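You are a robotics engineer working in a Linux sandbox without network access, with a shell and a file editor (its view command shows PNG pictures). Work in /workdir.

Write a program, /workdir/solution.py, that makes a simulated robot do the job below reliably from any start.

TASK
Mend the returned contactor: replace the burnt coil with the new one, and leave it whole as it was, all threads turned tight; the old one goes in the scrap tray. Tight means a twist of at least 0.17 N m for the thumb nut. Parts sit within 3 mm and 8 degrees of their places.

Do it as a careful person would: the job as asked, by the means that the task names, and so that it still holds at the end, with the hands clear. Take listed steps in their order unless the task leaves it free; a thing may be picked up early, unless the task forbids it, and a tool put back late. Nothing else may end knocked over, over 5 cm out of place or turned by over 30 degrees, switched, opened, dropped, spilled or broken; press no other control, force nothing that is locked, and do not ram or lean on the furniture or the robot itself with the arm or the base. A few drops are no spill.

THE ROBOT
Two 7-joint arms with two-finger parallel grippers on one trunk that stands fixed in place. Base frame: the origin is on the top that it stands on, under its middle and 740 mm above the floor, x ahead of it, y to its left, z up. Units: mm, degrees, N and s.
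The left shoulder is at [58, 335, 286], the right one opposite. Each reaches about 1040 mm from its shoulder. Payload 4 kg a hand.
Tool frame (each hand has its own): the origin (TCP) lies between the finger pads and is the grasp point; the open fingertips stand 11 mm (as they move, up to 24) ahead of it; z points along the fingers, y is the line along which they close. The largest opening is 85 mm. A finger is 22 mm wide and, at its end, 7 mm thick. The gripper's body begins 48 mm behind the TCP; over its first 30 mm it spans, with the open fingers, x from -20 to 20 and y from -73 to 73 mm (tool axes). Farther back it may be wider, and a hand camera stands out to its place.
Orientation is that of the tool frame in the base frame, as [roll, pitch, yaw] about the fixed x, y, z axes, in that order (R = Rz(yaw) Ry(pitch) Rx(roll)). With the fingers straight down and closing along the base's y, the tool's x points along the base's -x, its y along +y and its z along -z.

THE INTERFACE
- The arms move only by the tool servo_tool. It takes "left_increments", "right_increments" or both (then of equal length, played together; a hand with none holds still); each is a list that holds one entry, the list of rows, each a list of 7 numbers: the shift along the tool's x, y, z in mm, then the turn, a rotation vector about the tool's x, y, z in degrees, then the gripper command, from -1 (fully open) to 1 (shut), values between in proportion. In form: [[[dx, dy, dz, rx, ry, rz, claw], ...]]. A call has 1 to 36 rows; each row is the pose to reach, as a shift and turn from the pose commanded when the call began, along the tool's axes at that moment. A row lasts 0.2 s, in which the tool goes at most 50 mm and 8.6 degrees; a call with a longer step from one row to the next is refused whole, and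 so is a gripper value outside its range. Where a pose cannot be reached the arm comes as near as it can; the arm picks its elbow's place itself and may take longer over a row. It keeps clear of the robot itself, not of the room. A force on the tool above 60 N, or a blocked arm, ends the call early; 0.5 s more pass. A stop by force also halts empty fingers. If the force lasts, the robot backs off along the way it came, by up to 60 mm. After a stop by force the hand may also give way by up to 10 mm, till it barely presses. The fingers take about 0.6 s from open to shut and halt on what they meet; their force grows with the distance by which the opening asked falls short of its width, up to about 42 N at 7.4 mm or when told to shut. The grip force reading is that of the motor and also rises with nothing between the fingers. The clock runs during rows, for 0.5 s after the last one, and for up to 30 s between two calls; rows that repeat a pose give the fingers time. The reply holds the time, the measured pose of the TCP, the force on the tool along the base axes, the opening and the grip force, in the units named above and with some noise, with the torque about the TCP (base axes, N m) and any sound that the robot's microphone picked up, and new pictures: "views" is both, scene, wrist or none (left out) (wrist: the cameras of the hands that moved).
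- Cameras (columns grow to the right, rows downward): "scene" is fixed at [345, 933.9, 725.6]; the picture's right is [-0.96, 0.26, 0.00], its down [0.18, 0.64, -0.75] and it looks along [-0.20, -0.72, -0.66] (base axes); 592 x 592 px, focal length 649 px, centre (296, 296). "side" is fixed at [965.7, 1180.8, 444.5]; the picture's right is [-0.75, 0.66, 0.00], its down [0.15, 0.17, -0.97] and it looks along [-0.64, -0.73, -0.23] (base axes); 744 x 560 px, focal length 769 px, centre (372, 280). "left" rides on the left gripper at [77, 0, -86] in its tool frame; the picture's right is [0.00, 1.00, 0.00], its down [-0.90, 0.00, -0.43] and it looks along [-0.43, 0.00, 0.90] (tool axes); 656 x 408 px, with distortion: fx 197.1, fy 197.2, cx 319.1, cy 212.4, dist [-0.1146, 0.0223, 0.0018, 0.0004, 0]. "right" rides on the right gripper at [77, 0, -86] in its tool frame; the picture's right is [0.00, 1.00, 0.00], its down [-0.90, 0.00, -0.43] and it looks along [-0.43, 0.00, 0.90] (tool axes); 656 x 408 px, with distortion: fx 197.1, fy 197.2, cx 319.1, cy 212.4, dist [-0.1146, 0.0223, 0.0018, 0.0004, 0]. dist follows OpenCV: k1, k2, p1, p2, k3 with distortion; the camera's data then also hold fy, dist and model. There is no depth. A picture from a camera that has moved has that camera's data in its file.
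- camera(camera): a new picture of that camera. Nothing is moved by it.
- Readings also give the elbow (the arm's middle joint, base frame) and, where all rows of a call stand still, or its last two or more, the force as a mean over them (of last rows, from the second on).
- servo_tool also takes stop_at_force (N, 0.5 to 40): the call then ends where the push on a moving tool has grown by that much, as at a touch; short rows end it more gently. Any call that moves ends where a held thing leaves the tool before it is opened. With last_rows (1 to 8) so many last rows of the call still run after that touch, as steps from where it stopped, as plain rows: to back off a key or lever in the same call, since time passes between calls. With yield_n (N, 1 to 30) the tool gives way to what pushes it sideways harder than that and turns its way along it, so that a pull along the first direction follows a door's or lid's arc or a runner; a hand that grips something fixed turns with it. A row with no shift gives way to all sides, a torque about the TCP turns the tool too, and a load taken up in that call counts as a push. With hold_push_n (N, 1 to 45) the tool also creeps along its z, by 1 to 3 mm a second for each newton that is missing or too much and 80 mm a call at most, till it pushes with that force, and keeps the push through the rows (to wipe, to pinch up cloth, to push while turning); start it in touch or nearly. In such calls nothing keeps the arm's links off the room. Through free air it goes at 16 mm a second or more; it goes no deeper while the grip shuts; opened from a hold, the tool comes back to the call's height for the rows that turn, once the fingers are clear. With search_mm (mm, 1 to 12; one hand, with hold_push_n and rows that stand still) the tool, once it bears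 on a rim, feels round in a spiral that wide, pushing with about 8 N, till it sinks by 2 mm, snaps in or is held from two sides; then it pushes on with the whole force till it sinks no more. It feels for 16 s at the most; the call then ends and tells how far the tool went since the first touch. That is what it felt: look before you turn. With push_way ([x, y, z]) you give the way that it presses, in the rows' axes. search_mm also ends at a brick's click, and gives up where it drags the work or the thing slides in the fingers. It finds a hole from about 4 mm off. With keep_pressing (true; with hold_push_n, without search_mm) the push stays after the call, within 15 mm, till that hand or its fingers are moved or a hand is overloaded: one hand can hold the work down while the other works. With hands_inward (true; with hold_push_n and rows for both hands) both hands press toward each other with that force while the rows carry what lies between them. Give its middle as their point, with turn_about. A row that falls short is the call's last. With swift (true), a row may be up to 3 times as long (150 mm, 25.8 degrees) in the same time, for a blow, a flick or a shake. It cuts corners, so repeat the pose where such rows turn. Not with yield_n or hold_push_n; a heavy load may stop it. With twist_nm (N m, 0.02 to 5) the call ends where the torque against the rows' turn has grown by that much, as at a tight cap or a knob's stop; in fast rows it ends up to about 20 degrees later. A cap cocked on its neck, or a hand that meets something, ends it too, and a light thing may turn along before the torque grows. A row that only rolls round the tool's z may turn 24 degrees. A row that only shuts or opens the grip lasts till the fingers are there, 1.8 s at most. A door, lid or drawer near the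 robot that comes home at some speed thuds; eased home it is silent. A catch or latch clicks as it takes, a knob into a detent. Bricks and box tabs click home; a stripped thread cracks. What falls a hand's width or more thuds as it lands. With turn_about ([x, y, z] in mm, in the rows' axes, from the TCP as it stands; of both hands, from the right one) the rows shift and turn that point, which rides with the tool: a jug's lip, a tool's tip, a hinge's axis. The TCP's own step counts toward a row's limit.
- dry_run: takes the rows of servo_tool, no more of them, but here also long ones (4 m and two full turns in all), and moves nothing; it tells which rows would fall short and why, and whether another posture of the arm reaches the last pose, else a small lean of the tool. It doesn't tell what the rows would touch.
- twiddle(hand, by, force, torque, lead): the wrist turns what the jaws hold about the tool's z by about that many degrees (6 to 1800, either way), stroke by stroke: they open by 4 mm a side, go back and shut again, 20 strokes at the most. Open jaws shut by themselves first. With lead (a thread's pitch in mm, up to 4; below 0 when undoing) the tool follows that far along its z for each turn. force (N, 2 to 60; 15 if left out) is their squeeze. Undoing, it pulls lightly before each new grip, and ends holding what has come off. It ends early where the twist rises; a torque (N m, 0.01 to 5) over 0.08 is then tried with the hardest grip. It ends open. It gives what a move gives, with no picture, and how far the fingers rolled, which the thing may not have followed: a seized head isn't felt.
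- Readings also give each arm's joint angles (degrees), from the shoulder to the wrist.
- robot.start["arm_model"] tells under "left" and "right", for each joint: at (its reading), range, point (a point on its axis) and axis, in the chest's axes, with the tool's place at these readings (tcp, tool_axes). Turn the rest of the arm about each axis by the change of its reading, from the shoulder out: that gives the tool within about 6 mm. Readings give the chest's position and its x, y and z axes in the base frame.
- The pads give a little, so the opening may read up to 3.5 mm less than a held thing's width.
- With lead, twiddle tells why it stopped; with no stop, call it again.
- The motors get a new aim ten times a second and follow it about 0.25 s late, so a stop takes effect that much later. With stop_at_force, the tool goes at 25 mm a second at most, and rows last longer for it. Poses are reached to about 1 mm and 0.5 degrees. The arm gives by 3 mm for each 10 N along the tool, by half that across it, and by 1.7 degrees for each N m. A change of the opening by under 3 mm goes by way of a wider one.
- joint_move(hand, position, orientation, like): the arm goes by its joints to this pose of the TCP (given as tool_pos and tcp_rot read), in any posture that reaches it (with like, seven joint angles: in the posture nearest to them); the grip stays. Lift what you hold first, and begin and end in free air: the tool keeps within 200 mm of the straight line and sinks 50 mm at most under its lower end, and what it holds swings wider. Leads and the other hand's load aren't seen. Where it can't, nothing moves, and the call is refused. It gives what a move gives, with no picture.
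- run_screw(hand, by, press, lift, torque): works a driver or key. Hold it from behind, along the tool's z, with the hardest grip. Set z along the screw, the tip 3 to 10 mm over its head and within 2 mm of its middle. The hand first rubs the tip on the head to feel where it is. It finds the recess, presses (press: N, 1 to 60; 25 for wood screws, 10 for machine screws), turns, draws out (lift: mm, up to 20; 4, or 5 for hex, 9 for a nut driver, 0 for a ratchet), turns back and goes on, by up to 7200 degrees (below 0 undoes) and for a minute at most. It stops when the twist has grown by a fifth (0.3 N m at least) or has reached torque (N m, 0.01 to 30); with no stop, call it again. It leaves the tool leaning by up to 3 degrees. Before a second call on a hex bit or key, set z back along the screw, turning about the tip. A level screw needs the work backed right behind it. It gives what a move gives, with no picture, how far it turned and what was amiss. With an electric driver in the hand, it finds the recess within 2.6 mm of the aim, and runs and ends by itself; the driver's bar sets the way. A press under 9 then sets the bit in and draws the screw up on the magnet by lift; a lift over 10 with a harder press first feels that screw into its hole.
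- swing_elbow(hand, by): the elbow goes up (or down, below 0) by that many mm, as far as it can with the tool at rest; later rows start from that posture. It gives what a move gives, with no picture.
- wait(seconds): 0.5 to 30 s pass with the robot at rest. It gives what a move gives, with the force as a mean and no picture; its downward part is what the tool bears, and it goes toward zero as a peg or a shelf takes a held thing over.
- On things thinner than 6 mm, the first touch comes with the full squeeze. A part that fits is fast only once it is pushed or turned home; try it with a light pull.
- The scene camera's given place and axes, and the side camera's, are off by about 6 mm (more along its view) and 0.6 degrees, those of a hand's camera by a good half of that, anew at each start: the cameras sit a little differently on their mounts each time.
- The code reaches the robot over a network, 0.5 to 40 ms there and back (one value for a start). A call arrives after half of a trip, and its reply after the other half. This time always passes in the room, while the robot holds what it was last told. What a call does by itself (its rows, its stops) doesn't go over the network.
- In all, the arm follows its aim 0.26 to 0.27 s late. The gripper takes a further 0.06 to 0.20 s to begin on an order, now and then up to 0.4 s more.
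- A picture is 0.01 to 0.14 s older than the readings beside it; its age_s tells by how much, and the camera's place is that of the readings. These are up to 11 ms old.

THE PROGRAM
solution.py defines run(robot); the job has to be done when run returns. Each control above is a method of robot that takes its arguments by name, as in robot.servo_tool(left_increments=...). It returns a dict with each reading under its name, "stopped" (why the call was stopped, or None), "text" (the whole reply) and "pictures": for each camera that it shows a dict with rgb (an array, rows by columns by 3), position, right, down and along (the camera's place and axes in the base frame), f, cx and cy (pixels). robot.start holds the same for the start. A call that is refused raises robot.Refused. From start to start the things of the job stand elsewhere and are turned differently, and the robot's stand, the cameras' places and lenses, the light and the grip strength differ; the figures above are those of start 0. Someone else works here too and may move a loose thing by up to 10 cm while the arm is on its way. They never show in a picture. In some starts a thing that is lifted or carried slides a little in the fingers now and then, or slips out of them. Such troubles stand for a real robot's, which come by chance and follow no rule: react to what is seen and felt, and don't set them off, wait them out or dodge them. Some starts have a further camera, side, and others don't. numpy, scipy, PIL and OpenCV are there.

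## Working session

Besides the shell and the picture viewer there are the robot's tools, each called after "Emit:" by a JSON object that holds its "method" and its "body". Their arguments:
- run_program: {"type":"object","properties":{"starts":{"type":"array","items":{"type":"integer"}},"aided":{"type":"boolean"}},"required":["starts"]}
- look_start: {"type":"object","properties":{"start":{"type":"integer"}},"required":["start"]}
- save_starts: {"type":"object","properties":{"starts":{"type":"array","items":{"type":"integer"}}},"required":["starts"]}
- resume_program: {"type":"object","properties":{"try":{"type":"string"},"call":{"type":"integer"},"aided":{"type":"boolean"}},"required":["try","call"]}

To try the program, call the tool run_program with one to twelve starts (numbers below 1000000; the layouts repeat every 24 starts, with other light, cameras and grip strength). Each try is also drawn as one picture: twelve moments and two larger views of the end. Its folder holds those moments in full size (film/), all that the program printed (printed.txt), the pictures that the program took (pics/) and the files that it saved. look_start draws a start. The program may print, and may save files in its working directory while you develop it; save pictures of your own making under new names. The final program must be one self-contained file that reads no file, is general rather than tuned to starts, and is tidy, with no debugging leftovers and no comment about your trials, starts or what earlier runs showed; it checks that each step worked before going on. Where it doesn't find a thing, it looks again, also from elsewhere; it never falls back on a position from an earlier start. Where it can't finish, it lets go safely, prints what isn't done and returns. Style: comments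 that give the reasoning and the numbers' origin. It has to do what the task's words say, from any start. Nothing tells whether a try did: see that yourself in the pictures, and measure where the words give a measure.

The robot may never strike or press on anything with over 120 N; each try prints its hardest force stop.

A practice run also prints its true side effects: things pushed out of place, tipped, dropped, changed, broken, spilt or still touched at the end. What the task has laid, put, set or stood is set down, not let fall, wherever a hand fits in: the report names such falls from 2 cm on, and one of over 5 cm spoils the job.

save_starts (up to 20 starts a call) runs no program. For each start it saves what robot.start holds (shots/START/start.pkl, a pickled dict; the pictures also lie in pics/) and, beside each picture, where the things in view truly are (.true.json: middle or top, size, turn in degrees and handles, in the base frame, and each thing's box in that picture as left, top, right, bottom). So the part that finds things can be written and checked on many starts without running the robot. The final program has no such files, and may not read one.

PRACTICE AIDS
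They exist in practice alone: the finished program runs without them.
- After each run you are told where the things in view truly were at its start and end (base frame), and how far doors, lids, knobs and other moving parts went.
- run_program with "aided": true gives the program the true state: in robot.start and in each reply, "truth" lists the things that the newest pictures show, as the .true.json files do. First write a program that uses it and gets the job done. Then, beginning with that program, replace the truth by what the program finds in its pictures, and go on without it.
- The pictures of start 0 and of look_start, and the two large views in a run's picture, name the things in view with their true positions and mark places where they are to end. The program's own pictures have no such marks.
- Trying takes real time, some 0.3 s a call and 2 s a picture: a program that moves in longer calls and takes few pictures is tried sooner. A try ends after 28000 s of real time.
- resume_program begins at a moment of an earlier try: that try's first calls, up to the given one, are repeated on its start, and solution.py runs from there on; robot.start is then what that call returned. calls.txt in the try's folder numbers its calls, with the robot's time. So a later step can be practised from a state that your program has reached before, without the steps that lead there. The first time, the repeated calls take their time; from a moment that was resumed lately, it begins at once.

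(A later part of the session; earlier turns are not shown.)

View /workdir/runs/040_start498/film.png

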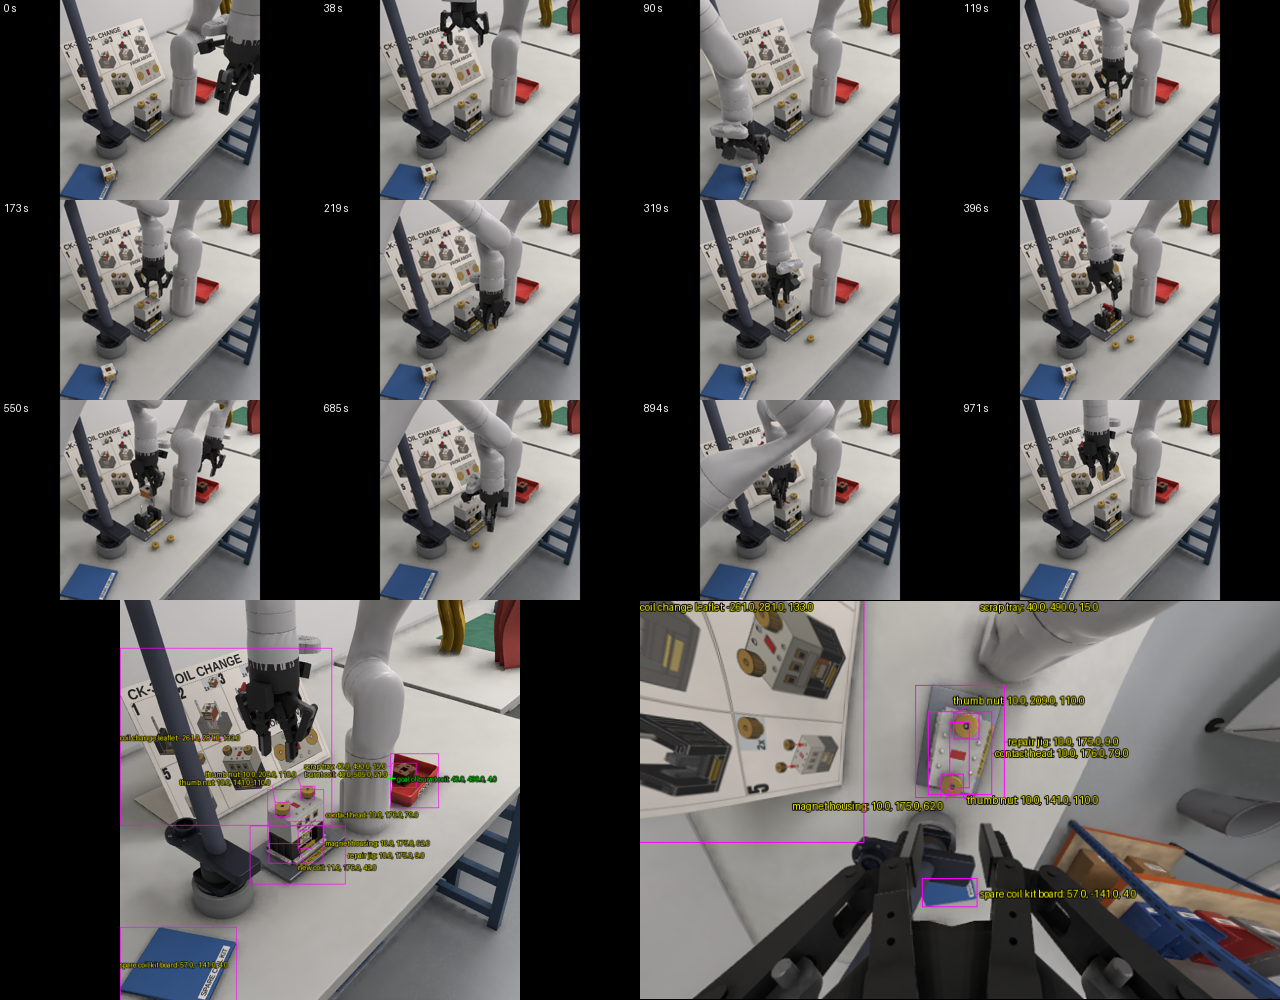

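```bash
cd /workdir && cat src/a_head.py src/b_models.py
```

```text
"""Changes the burnt coil of a contactor.

The order is the leaflet's: thumb nuts, head, armature and burnt coil come out, then the new coil,
armature, head and nuts go in, and the nuts are turned tight.

Things are found by fitting box-and-disc models of them to the pictures of the hand cameras.
Every pick and place is planned from what is seen then, for either arm, with stops on the bench
where a part has to be handed over or set upright. Each step is checked by sight or by feel; one
that fails raises Mishap, and is tried again after a fresh look.
"""

import contextlib
import copy
import functools
import heapq
import itertools
import re
from collections import namedtuple

import cv2
import numpy as np
from scipy.spatial import ConvexHull
from scipy.spatial.transform import Rotation

# ---------------------------------------------------------------------------
# Geometry. Millimetres and degrees throughout; a pose is a 4x4 matrix.
# ---------------------------------------------------------------------------

X, Y, Z = np.eye(3)


def norm(v):
    return np.linalg.norm(v, axis=-1)


def unit(v):
    v = np.asarray(v, float)
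    return v / (norm(v)[..., None] + 1e-12)


def wrap(angle):
    return (angle + 180.0) % 360.0 - 180.0


def angle_between(a, b):
    return np.degrees(np.arccos(np.clip(np.sum(unit(a) * unit(b), axis=-1), -1, 1)))


def bearing(v):
    return np.degrees(np.arctan2(v[..., 1], v[..., 0]))


def rot(vector):
    return cv2.Rodrigues(np.radians(np.asarray(vector, float)))[0]


def rotvec(R):
    return Rotation.from_matrix(R).as_rotvec(degrees=True)


def swing(a, b):
    """The shortest rotation that takes the direction a to b."""
    axis = np.cross(a, b)
    if norm(axis) < 1e-9:
        axis = np.cross(a, X if abs(a[0]) < 0.9 else Y)
    return rot(unit(axis) * angle_between(a, b))


def frame(place=(0, 0, 0), R=None):
    T = np.eye(4)
    T[:3, 3] = place
    if R is not None:
        T[:3, :3] = R
    return T


def inv(T):
    return frame(-T[:3, :3].T @ T[:3, 3], T[:3, :3].T)


def apply(T, points):
    return np.asarray(points, float) @ T[:3, :3].T + T[:3, 3]


def shifted(T, shift):
    return frame(shift) @ T


def turned(T, vector, about):
    R = rot(vector)
    return frame(about - R @ about, R) @ T


def part_of(T, share):
    return frame(T[:3, 3] * share, rot(rotvec(T[:3, :3]) * share))


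def tilt_of(T):
    return angle_between(T[:3, 2], Z)


# ---------------------------------------------------------------------------
# What the things look like: boxes and discs of a few materials.
# ---------------------------------------------------------------------------

# Mean and spread of each material's colour, measured against the bench top:
# log brightness, red minus green, yellow minus blue (see View.colour).
COLOURS = {
    'bench': ((0.02, 0.00, 0.00), (0.17, 0.015, 0.022)),
    'shade': ((-0.45, 0.00, 0.00), (0.30, 0.020, 0.030)),
    'grey': ((-0.08, 0.00, 0.00), (0.28, 0.015, 0.022)),
    'white': ((0.05, 0.01, 0.00), (0.25, 0.020, 0.028)),
    'metal': ((-0.25, 0.00, 0.00), (0.35, 0.018, 0.025)),
    'print': ((-0.45, 0.00, 0.00), (0.40, 0.030, 0.040)),
    'steel': ((-0.70, -0.02, -0.06), (0.40, 0.022, 0.032)),
    'slate': ((-0.45, -0.03, -0.08), (0.30, 0.018, 0.030)),
    'black': ((-1.35, 0.00, 0.00), (0.40, 0.035, 0.045)),
    'soot': ((-1.40, 0.08, 0.07), (0.35, 0.060, 0.060)),
    'hole': ((-1.10, 0.15, 0.20), (0.50, 0.200, 0.250)),
    'brass': ((-0.20, 0.18, 0.50), (0.40, 0.050, 0.120)),
    'yellow': ((-0.25, 0.12, 0.52), (0.30, 0.050, 0.160)),
    'copper': ((-0.70, 0.45, 0.42), (0.35, 0.150, 0.130)),
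    'brown': ((-0.80, 0.27, 0.22), (0.35, 0.090, 0.080)),
    'red': ((-0.70, 0.80, 0.42), (0.42, 0.230, 0.130)),
    'blue': ((-0.50, -0.27, -0.56), (0.22, 0.070, 0.110)),
}
MATERIALS = list(COLOURS)
MEAN, SPREAD = (np.array([COLOURS[m][k] for m in MATERIALS], np.float32) for k in (0, 1))
CORNERS = np.array(list(itertools.product((-1, 1), repeat=3)), float)


def box(material, x, y, z, mirror=''):
    """Ranges are (from, to), or a full width about zero. Mirrored copies by axis name."""
    lo, hi = np.array([(-r / 2, r / 2) if np.isscalar(r) else r for r in (x, y, z)], float).T
    signs = itertools.product(*[(1, -1) if axis in mirror else (1,) for axis in 'xyz'])
    return [(material, False, (lo + hi) / 2 * s, (hi - lo) / 2) for s in signs]


def disc(material, x, y, diameter, z, mirror=''):
    r = diameter / 2
    return [(material, True, mid, half)
            for _, _, mid, half in box(material, (x - r, x + r), (y - r, y + r), z, mirror)]


class Shape:
    def __init__(self, *groups):
        self.solids = [solid for group in groups for solid in group]
        self.material = np.array([MATERIALS.index(s[0]) for s in self.solids])
        self.round, self.mid, self.half = (np.array([s[k] for s in self.solids]) for k in (1, 2, 3))
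        turn = np.radians(np.arange(0, 360, 15))
        rims = np.vstack([np.c_[np.cos(turn), np.sin(turn), np.full(len(turn), z)] for z in (-1, 1)])
        points = np.vstack([mid + half * (rims if is_round else CORNERS)
                            for _, is_round, mid, half in self.solids])
        self.hull = points[ConvexHull(points).vertices]
        self.centre = (points.min(0) + points.max(0)) / 2
        self.size = np.ptp(points, axis=0)
        self.radius = norm(points - self.centre).max()
        self.balance = np.average(self.mid, axis=0, weights=self.half.prod(1))    # about its centre of mass

    def at(self, place):
        """The solids, moved, to build a larger shape from."""
        return [(m, is_round, mid + place, half) for m, is_round, mid, half in self.solids]

    def cast(self, eye, rays):
        """For each ray: the distance to the surface, the solid, and the axis of the face met."""
        o = (np.asarray(eye).reshape(1, -1, 3) - self.mid[:, None]).astype(np.float32)
        d = np.where(np.abs(rays) < 1e-7, 1e-7, rays).astype(np.float32)
        half = self.half.astype(np.float32)
        near, far = [], []
        for k in range(3):
            middle, width = -o[..., k] / d[:, k], half[:, k, None] / np.abs(d[:, k])
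            near.append(middle - width)
            far.append(middle + width)
        for i in np.flatnonzero(self.round):
            a = d[:, 0] ** 2 + d[:, 1] ** 2
            middle = -(o[i, :, 0] * d[:, 0] + o[i, :, 1] * d[:, 1]) / a
            miss = (o[i, :, 0] * d[:, 1] - o[i, :, 1] * d[:, 0]) ** 2 / a
            chord = (half[i, 0] ** 2 - miss) / a
            width = np.sign(chord) * np.sqrt(np.abs(chord))
            near[0][i] = near[1][i] = middle - width
            far[0][i] = far[1][i] = middle + width
        enter = np.maximum(np.maximum(near[0], near[1]), near[2])
        leave = np.minimum(np.minimum(far[0], far[1]), far[2])
        enter[(enter > leave) | (enter < 0)] = np.inf
        solid, ray = enter.argmin(0), np.arange(len(d))
        return enter[solid, ray], solid, np.argmax([n[solid, ray] for n in near], axis=0)

    def outline(self, eye, spacing):
        """Points on all edges, with their directions and solids. Some will be hidden."""
        parts = []

        def line(i, mid, half):
            n = int(2 * norm(half) / spacing + 0.3)
            t = (2 * np.arange(n) + 1)[:, None] / max(n, 1) - 1
            parts.append(np.c_[mid + 0.9 * t * half, np.tile(unit(half), (n, 1)), np.full(n, i)])

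        for i, (_, is_round, mid, half) in enumerate(self.solids):
            facing = np.where(eye > mid, 1.0, -1.0)
            # A printed patch has no thickness to speak of: only its near face counts.
            ends = [(facing[k],) if half[k] < 0.3 else (-1, 1) for k in range(3)]
            if is_round:
                turn = np.linspace(0, 2 * np.pi, max(6, int(2 * np.pi * half[0] / spacing)), endpoint=False)
                out = np.c_[np.cos(turn), np.sin(turn), 0 * turn]
                for end in ends[2]:
                    parts.append(np.c_[mid + (out + end * Z) * half, np.cross(Z, out), np.full(len(out), i)])
                toward = (eye - mid) * (1, 1, 0)
                aside = np.degrees(np.arccos(min(1.0, half[0] / (norm(toward) + 1e-9))))
                for side in (-1, 1):
                    line(i, mid + half[0] * rot(side * aside * Z) @ unit(toward), half * Z)
            else:
                for k in range(3):
                    for corner in itertools.product(*[(0,) if j == k else ends[j] for j in range(3)]):
                        line(i, mid + half * corner, half * np.eye(3)[k])
        table = np.vstack(parts)
        return table[:, :3], table[:, 3:6], table[:, 6].astype(int)

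    def distance(self, points):
        """From points in the shape's frame to its surface; below zero inside."""
        d = np.abs(points[..., None, :] - self.mid)
        gap = d - self.half
        gap[..., self.round, 0] = norm(d[..., self.round, :2]) - self.half[self.round, 0]
        gap[..., self.round, 1] = -np.inf
        return (norm(np.maximum(gap, 0)) + np.minimum(gap.max(-1), 0)).min(-1)


def coil(flange, winding, terminal, *label):
    return Shape(box(flange, 36, 42, (0, 3)), box(winding, 34, 40, (3, 28)), box(flange, 36, 42, (28, 31)),
                 box('hole', 15.2, 15.2, (-0.05, 31.05)), box(terminal, 27, (-24, -20), (20, 30)), *label)


# Measured in close pictures. Each part's origin is the middle of its underside, x runs along
# the contactor, and -y is its front, where the jig's label asks for the coil's terminals.
JIG = Shape(box('slate', 160, 110, (0, 10)), box('yellow', 84, (-53, -42), (10, 10.4)),
            box('metal', 88, (29, 37.5), (10, 17), 'y'), box('metal', (44.7, 53.5), 56, (10, 17), 'x'))
HOUSING = Shape(box('black', 88, 56, (10, 15)), box('black', (27, 44), 56, (15, 56), 'x'),
                box('black', (27, 40.4), 49, (56, 63), 'x'), disc('metal', 34, 0, 6, (63, 114), 'x'),
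                box('yellow', 42, (-27.5, -23), (15, 20)), box('steel', 51.4, 14, (15, 25)),
                box('steel', 13, 14, (25, 45)), box('steel', (19.5, 25.7), 14, (25, 45), 'x'))
NEW_COIL = coil('white', 'copper', 'yellow', box('grey', 27, (-20.2, -20), (5, 20)))
BURNT_COIL = coil('brown', 'soot', 'brown')
ARMATURE = Shape(box('steel', 51.4, 14, (19.5, 27)), box('steel', (19.5, 25.7), 14, (0, 19.5), 'x'),
                 box('steel', 13, 14, (0, 19.5)), disc('print', 0, 0, 24, (6.5, 19.5)),
                 box('red', 17, 45.6, (27, 32)), box('red', 10.2, 39.6, (32, 42.2)))
HEAD = Shape(box('grey', 88, 56, (38, 46)), box('grey', 88, (25, 28), (0, 38), 'y'),
             box('grey', (41, 44), 50, (0, 38), 'x'), box('shade', 82, 50, (1, 38)),
             box('red', 10, 18, (46, 46.2)), disc('hole', 34, 0, 7.5, (46, 46.05), 'x'),
             box('brass', (15, 29), (27.9, 28.05), (20.5, 34), 'xy'), box('brass', 14, (27.9, 28.05), (20.5, 34), 'y'),
             box('hole', (17.7, 26.3), (28, 28.1), (22, 30), 'xy'), box('hole', 8.6, (28, 28.1), (22, 30), 'y'),
             box('print', 46, (27.9, 28.05), (3, 15), 'y'))
NUT = Shape(disc('brass', 0, 0, 14, (0, 6)), disc('brass', 0, 0, 24.7, (6, 17)),
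            disc('hole', 0, 0, 6.4, (-0.05, 17.05)))
TRAY = Shape(box('red', 150, 120, (0, 4)), box('red', 150, (56, 60), (4, 30), 'y'),
             box('red', (71, 75), 112, (4, 30), 'x'))
BOARD = Shape(box('blue', 120, 130, (0, 8)))
# The leaflet leans back on a stand. Its frame lies in the sheet; the patches are its drawings.
LEAFLET = Shape(box('white', 420, (0, 297), (-3, 0)), box('grey', (56, 189), (24, 108), (0, 0.1)),
                disc('brass', 73, 66, 37, (0, 0.2)), disc('brass', 171, 66, 37, (0, 0.2)),
                box('red', (114.5, 129.5), (52, 80), (0, 0.2)), box('black', (-72, 17), (20, 62), (0, 0.1)),
                disc('brass', -54, 119, 21, (0, 0.2)), disc('brass', -6, 101, 21, (0, 0.2)),
                disc('brass', -120, 127, 23, (0, 0.2)), box('black', (-194, -120), (155, 195), (0, 0.1)))
LEAFLET_PANEL = Shape(LEAFLET.solids[1:5])
LEAFLET_LEAN = rot(62 * X)
LEAFLET_STAND = Shape(box('grey', 420, (70, 200), (0, 125)), box('grey', 420, (135, 200), (125, 250)))
# The bench stands in a corner, with another one at its right. Plain walls give a camera nothing
# to hold on to, so the arms keep within these bounds round the jig, which include all of the work.
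BOUNDS = Shape(box('grey', 3000, (535, 700), (0, 1500)), box('grey', (-950, -775), 3000, (0, 1500)),
               box('grey', (1080, 1250), 3000, (0, 400)))
# The pads of the open gripper in the tool frame, as a calibrated hand camera shows them.
PADS = Shape(box('print', (-11.8, 12), (43.5, 49.1), (-26.5, 11.6), 'y'))


def fingertip(opening):
    """How far the fingertips stand ahead of the TCP: they swing on links 57 mm long."""
    return min(24.0, np.sqrt(57.15 ** 2 - (opening / 2 - 5.1) ** 2) - 32.2)


def finger_shape(opening):
    """The gripper as its own camera sees it, a little too large, to tell what it hides."""
    inner, tip = opening / 2, fingertip(opening)
    return Shape(box('black', 25, (inner - 1, inner + 9), (tip - 45, tip + 1.5), 'y'),
                 box('black', 24, (inner + 9, inner + 18), (tip - 45, tip - 4), 'y'),
                 box('black', 42, (0.6 * inner - 2, inner + 40), (-70, tip - 38), 'y'),
                 box('black', 50, 170, (-110, -46)))


class Thing:
    def __init__(self, name, shape, pose=None):
        self.name, self.shape, self.pose = name, shape, pose

    @property
    def centre(self):
        return apply(self.pose, self.shape.centre)
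```

```bash
cd /workdir && cat src/c_vision.py
```

```text
# ---------------------------------------------------------------------------
# Seeing: the models are laid over the pictures and moved till they match.
# ---------------------------------------------------------------------------

def sample(image, uv):
    flat = np.asarray(uv, np.float32).reshape(-1, 2)
    table = np.resize(flat, (len(flat) // 512 + 1, 512, 2))    # remap takes no very long rows
    values = cv2.remap(image, table, None, cv2.INTER_LINEAR, borderMode=cv2.BORDER_REPLICATE)
    return values.reshape(-1, 3)[:len(flat)].reshape(*uv.shape[:-1], 3)


def colour_of(tone):
    """Brightness and two hues of pixels, such that shading changes only the first."""
    r, g, b = np.moveaxis(tone, -1, 0)
    light = (r + g + b) / 3
    return np.stack([np.log(light + 0.08), (r - g) / (light + 0.15), ((r + g) / 2 - b) / (light + 0.15)], -1)


def likelihood(colour, material):
    """Log density of a colour on a material, with long tails for glints and blurred edges."""
    off = np.sum(((colour - MEAN[material]) / SPREAD[material]) ** 2, axis=-1)
    return -4.5 * np.log1p(off / 6) - np.log(SPREAD[material]).sum(-1)


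def evidence(colour, material, behind):
    """How much better a colour fits the material than whatever would be seen without it."""
    ground = np.maximum(likelihood(colour, MATERIALS.index('bench')), likelihood(colour, MATERIALS.index('shade')) - 1)
    ground = np.maximum(ground - np.where(behind == 0, 0, 2), likelihood(colour, behind))
    gain = likelihood(colour, material) - np.maximum(ground, 0)
    # A pale part on the pale bench tells nothing either way, so a small loss counts as none.
    return np.clip(gain - np.clip(gain, -1.5, 0), -3, 3) / 3


class Camera:
    """The correction to a camera's given place, in its own axes, and how well that is known."""

    def __init__(self):
        self.mount = np.eye(4)
        self.stiffness = np.diag(1 / np.square((3, 3, 6, 0.35, 0.35, 0.35)))    # the stated errors


class View:
    def __init__(self, picture, camera, near=()):
        self.camera, self.near = camera, list(near)
        u, _, vt = np.linalg.svd(np.column_stack([picture['right'], picture['down'], picture['along']]))
        self.given = frame(picture['position'], u @ vt)
        self.focal = np.array([picture['f'], picture.get('fy', picture['f'])])
        self.middle = np.array([picture['cx'], picture['cy']]) - 0.5
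        self.dist = np.array(picture.get('dist', np.zeros(5)), float)
        rgb = np.asarray(picture['rgb'], np.float32)
        # Most of the brighter half of a picture is bench: that sets white balance and exposure.
        pixels = rgb[::6, ::6].reshape(-1, 3)
        light = pixels.min(1)
        self.tone = rgb / np.maximum(np.median(pixels[light >= np.median(light)], axis=0), 1)

    @property
    def pose(self):
        return self.given @ self.camera.mount

    @property
    def eye(self):
        return self.pose[:3, 3]

    def project(self, points):
        """Pixel coordinates, and whether they lie in the picture."""
        local = apply(inv(self.pose), points)
        x, y = np.moveaxis(local[..., :2] / np.maximum(local[..., 2:], 1), -1, 0)
        k1, k2, p1, p2, k3 = self.dist
        r2 = np.minimum(x * x + y * y, 9)
        radial = 1 + r2 * (k1 + r2 * (k2 + r2 * k3))
        uv = self.middle + self.focal * np.stack([x * radial + 2 * p1 * x * y + p2 * (r2 + 2 * x * x),
                                                  y * radial + 2 * p2 * x * y + p1 * (r2 + 2 * y * y)], -1)
        inside = (uv > 2).all(-1) & (uv < np.array(self.tone.shape[1::-1]) - 3).all(-1)
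        return uv, inside & (local[..., 2] > 20) & (r2 < 4)

    def pixel(self, point):
        """The width of a pixel at that point, in mm."""
        return norm(point - self.eye) / self.focal[0]

    def grid(self, centre, step, count):
        """A square of points around centre, facing the camera, and its two directions."""
        across = swing(Z, unit(centre - self.eye))[:, :2].T
        ticks = np.arange(-count, count + 1) * step
        return centre + np.stack(np.meshgrid(ticks, ticks), -1) @ across, across

    def trace(self, things, points, robot=True):
        """What is seen toward the points: distance, index of the thing, material, face number.

        The robot's own parts count as things past the end of the list."""
        rays = unit(points.reshape(-1, 3) - self.eye)
        depth = np.full(len(rays), np.inf)
        owner, material, face = np.full(len(rays), -1), np.zeros(len(rays), int), np.zeros(len(rays))
        for index, thing in enumerate([*things, *self.near * robot]):
            shape, toward = thing.shape, thing.centre - self.eye
            some = np.flatnonzero(rays @ toward > np.sqrt(max(0, toward @ toward - shape.radius ** 2)) - 1)
            if not len(some):
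                continue
            eye, local = apply(inv(thing.pose), self.eye), rays[some] @ thing.pose[:3, :3]
            far, solid, axis = shape.cast(eye, local)
            nearer = far < depth[some]
            some, far, solid, axis, local = some[nearer], far[nearer], solid[nearer], axis[nearer], local[nearer]
            level = (eye + local * far[:, None])[np.arange(len(far)), axis]
            level = np.where(shape.round[solid] & (axis < 2), solid, level)
            depth[some], owner[some], material[some] = far, index, shape.material[solid]
            face[some] = 1e5 * (index + 1) + 1e3 * (4 * material[some] + axis) + level
        return [a.reshape(points.shape[:-1]) for a in (depth, owner, material, face)]


def match_edges(view, thing, others, reach):
    """Looks for each visible edge of the model within reach pixels of where it should be.

    Returns the points, the directions across the edges, the offsets found along these (mm),
    the width of a pixel there, and how clear each edge was (0 to 1)."""
    spacing = max(3 * view.pixel(thing.centre), thing.shape.radius / 16)
    points, along, _ = thing.shape.outline(apply(inv(thing.pose), view.eye), spacing)
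    points, along = apply(thing.pose, points), along @ thing.pose[:3, :3].T
    across = np.cross(unit(points - view.eye), along)
    keep = view.project(points)[1] & (norm(across) > 0.3)
    points, along, across = points[keep], along[keep], unit(across[keep])
    pixel = view.pixel(points)
    aside = across * pixel[:, None]
    depth, owner, material, face = view.trace([thing, *others], points + np.multiply.outer([-0.7, 0, 0.7], aside))
    keep = ((depth[1] > norm(points - view.eye) - 0.8) & (np.abs(face[0] - face[2]) > 0.5)
            & (owner == 0).any(0) & (owner <= len(others)).all(0))
    points, along, across, pixel, aside = (a[keep] for a in (points, along, across, pixel, aside))
    material = material[:, keep]

    # The profile across each edge, in half pixels, averaged over three pixels along it.
    offsets = np.arange(-2 * reach - 3, 2 * reach + 4) / 2
    uv = view.project(points)[0]
    step, slide = view.project(points + aside)[0] - uv, unit(view.project(points + 0.1 * along)[0] - uv)
    line = uv[:, None] + offsets[:, None] * step[:, None]
    profile = np.mean([sample(view.tone, line + s * slide[:, None]) for s in (-1, 0, 1)], axis=0)
    slope = norm(profile[:, 4:] + profile[:, 3:-1] - profile[:, 1:-3] - profile[:, :-4]) / 2
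    before, peak, after = slope[:, :-2], slope[:, 1:-1], slope[:, 2:]
    contrast = peak / (profile[:, 3:-3].mean(-1) + 0.2)
    clear = contrast ** 2 / (contrast ** 2 + 0.1 ** 2) * ((peak >= before) & (peak > after))
    colour = colour_of(profile)
    sides = likelihood(colour[:, :-6], material[0][:, None]) + likelihood(colour[:, 6:], material[2][:, None])
    merit = (np.log(clear + 1e-3) + 0.5 * np.log(contrast + 1e-3) + 0.15 * sides
             - (offsets[3:-3] / reach) ** 2)
    best = np.arange(len(points)), merit.argmax(1)
    bend = np.minimum(before[best] - 2 * peak[best] + after[best], -1e-6)
    found = offsets[3:-3][best[1]] + np.clip((before[best] - after[best]) / bend, -1, 1) / 4
    return points, across, found * pixel, pixel, clear[best]


# How far a pose may be off (mm and degrees), by the way a thing is supported.
LEVEL = (10, 10, 0.01, 0.01, 0.01, 10)
FREE = (6, 6, 6, 8, 8, 8)
PINCHED = (0.3, 0.3, 4, 0.4, 0.4, 0.4)    # between the pads, its weight may make it slide down
SWUNG = (3, 3, 4, 6, 6, 1)                # and it may turn about the line between them
FIXED = (0.01,) * 6


def fit(thing, views, others, spread, reaches=(6, 4, 3, 2, 2), calibrate=0.0):
    """Moves the thing till its edges lie on those in the pictures (Gauss-Newton).

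    With calibrate, the camera's place on its mount is solved for as well. Its value is the share
    of the knowledge gained that is kept, as errors of the model do not average out."""
    camera = views[0].camera
    stiffness, total = np.zeros((12, 12)), np.zeros(12)
    stiffness[:6, :6] = np.diag(1 / np.square(spread))
    stiffness[6:, 6:] = camera.stiffness if calibrate else 1e9 * np.eye(6)
    for reach in reaches:
        table = []
        for view in views:
            points, across, found, pixel, clear = match_edges(view, thing, others, reach)
            by_thing = np.c_[across, np.radians(np.cross(points - thing.centre, across))]
            by_eye = np.c_[across, np.radians(np.cross(points - view.eye, across))]
            by_camera = -by_eye @ np.kron(np.eye(2), view.pose[:3, :3])
            table.append(np.c_[np.c_[by_thing, by_camera, found] / pixel[:, None], clear])
        rows, offsets, weights = np.split(np.vstack(table), [12, 13], axis=1)
        step = np.zeros(12)
        for width in reach * np.array([1, 0.6, 0.4, 0.3, 0.25]):
            weighted = (rows * weights / (1 + ((offsets - rows @ step[:, None]) / width) ** 2)).T
            normal = weighted @ rows + stiffness
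            step = np.linalg.solve(normal, weighted @ offsets[:, 0] - stiffness @ total)
        total += step
        thing.pose = shifted(turned(thing.pose, step[3:6], thing.centre), step[:3])
        if calibrate:
            camera.mount = camera.mount @ frame(step[6:9], rot(step[9:]))
    if calibrate:
        camera.stiffness += calibrate * (np.linalg.inv(np.linalg.inv(normal)[6:, 6:]) - camera.stiffness)


def agreement(thing, views, others):
    """The share of the model's edges that the pictures show, and the mean evidence of its colours."""
    edges, colours = [np.zeros(10)], [np.zeros(10)]    # a thing hardly in view is not well seen
    for view in views:
        _, _, found, pixel, clear = match_edges(view, thing, others, 2)
        edges.append(clear * np.exp(-0.5 * (found / pixel / 0.8) ** 2))
        points, _ = view.grid(thing.centre, thing.shape.radius / 18, 20)
        uv, inside = view.project(points)
        _, owner, material, _ = view.trace([thing, *others], points)
        shown = inside & (owner == 0)
        if shown.any():
            behind = view.trace(others, points[shown])[2]
            colours.append(evidence(colour_of(sample(view.tone, uv[shown])), material[shown], behind))
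    return np.concatenate(edges).mean(), np.concatenate(colours).mean()


def grain(image):
    """The direction of the edges in a small picture, as a doubled angle times their clearness."""
    gx, gy = (cv2.Sobel(image, cv2.CV_32F, *d) / 4 for d in ((1, 0), (0, 1)))
    xx, yy, xy = ((a * b).sum(-1) for a, b in ((gx, gx), (gy, gy), (gx, gy)))
    floor = (0.15 * (image.mean(-1) + 0.2)) ** 2
    return cv2.GaussianBlur(np.stack([xx - yy, 2 * xy], -1) / (xx + yy + floor)[..., None], (0, 0), 0.7)


def smoothed(view, centre, step):
    return cv2.GaussianBlur(view.tone, (0, 0), max(0.3, 0.4 * step / view.pixel(centre)))


def template_scores(shape, attitudes, view, others, centre, step, size, margin):
    """Slides a small drawing of the shape in each attitude over the picture around centre."""
    points, across = view.grid(centre, step, size + margin)
    uv, inside = view.project(points)
    depth, owner, behind, _ = view.trace(others, points)
    shown = inside & (depth > norm(centre - view.eye) - 0.5 * shape.radius) & (owner < len(others))
    tone = sample(smoothed(view, centre, step), uv)
    materials = np.unique(shape.material)
    layers = np.dstack([*(evidence(colour_of(tone), m, behind) for m in materials), grain(tone)]) * shown[..., None]
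    side = 2 * size + 1
    patches = np.lib.stride_tricks.sliding_window_view(layers.astype(np.float32), (side, side), (0, 1))
    patches = patches.reshape((2 * margin + 1) ** 2, -1)

    rays = unit(view.grid(centre, step, size)[0].reshape(-1, 3) - view.eye)
    paint = np.random.default_rng(0).random((3 * len(MATERIALS) + 1, 3), np.float32)
    drawings = []
    for R in attitudes:
        far, solid, axis = shape.cast((view.eye - centre) @ R + shape.centre, rays @ R)
        material = np.where(np.isfinite(far), shape.material[solid], -1).reshape(side, side)
        edges = grain(paint[np.where(material < 0, -1, 3 * material + axis.reshape(side, side))])
        # Edges are scaled so that a busy drawing has no advantage over a plain one.
        edges *= 2 * size / (np.sqrt((edges ** 2).sum()) + 1e-6)
        drawings.append(np.concatenate([material == materials[:, None, None], np.moveaxis(edges, -1, 0)]).ravel())
    return (patches @ np.array(drawings, np.float32).T).reshape(2 * margin + 1, 2 * margin + 1, -1), across


def propose(shape, attitudes, views, others, centre, radius, supports, count):
    """The best few poses of a shape that rests at one of the heights in supports near centre."""
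    size = 15
    step = shape.radius / (size - 1)
    ticks = np.arange(-radius, radius + 1, step)
    drops = np.round([-((shape.hull - shape.centre) @ R[2]).min() for R in attitudes], 1)
    ground = np.array(list(itertools.product(centre[0] + ticks, centre[1] + ticks, supports)))
    centre = ground.mean(0) + drops.mean() * Z
    margin = min(22, int(np.abs([ground + drop * Z - centre for drop in (drops.min(), drops.max())]).max() / step) + 2)
    tables = [(view.eye, *template_scores(shape, attitudes, view, others, centre, step, size, margin))
              for view in views if view.project(centre)[1]]
    best, places = np.zeros(len(attitudes)), np.zeros((len(attitudes), 3))
    for drop in set(drops):    # attitudes that put the centre at the same height are looked up together
        some = np.flatnonzero(drops == drop)
        total = np.zeros((len(ground), len(some)), np.float32)
        for eye, scores, across in tables:
            rays, toward = ground + drop * Z - eye, centre - eye
            on_grid = (rays * (toward @ toward / (rays @ toward))[:, None] - toward) @ across.T
            cell = np.clip(np.rint(on_grid / step).astype(int) + margin, 0, 2 * margin)
            total += scores[..., some][cell[:, 1], cell[:, 0]]
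        best[some], places[some] = total.max(0), ground[total.argmax(0)] + drop * Z
    poses = []
    for a in np.argsort(-best):
        R = attitudes[a]
        if len(poses) < count and all(norm(rotvec(R.T @ pose[:3, :3])) > 25 for pose in poses):
            poses.append(frame(places[a] - R @ shape.centre, R))
    return poses, best.max() / size ** 2


def seeds(telltales, size, height, views, others, centre, radius):
    """Places where unexplained patches of the telltale colours show, the strongest first."""
    step = max(4.0, size / 6)
    ticks = np.arange(-radius, radius + 1, step)
    points = np.stack([*np.meshgrid(centre[0] + ticks, centre[1] + ticks), np.full((len(ticks),) * 2, height)], -1)
    votes, voters = 0, 1
    for view in views:
        uv, inside = view.project(points)
        _, owner, behind, _ = view.trace(others, points, robot=False)
        colour = colour_of(sample(view.tone, uv))
        # What belongs to a known thing is no news, and neither is the blur along its rim.
        ground = cv2.dilate(behind.astype(np.uint8), np.ones((5, 5)))    # strong colours come last in the list
        signs = [weight * evidence(colour, MATERIALS.index(m), ground) * ~grown(behind == MATERIALS.index(m), 2)
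                 for m, weight in telltales.items()]
        drawn_on = [i for i, other in enumerate(others) if other.shape in (LEAFLET, LEAFLET_STAND)]
        shown = inside & ~grown(np.isin(owner, drawn_on), 2)
        # The robot's model is a little too large. Where it stands, only warm colours are sure not to be its own.
        robot = grown(view.trace([], points)[1] >= 0, 2)
        sign = np.maximum(np.max(signs, axis=0), 0) * shown * (~robot | (colour[..., 1:].max(-1) > 0.25))
        shown &= ~robot
        # A patch much larger than the thing is something else.
        patch = cv2.GaussianBlur(sign, (0, 0), 0.35 * size / step) - cv2.GaussianBlur(sign, (0, 0), 1.2 * size / step)
        # Things beyond the bench show at another place in each picture, so no one picture counts for much.
        patch = np.maximum(patch, 0)
        votes, voters = votes + patch / (patch + 0.05), voters + cv2.GaussianBlur(1.0 * shown, (0, 0), 2)
    strength = votes / voters
    window = np.ones((int(2 * size / step) | 1,) * 2)
    peaks = (strength >= cv2.dilate(strength, window)) & (strength > 0.04)
    return points[peaks][np.argsort(-strength[peaks])]


def grown(mask, cells):
    return cv2.dilate(mask.astype(np.uint8), np.ones((2 * cells + 1,) * 2)).astype(bool)
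```

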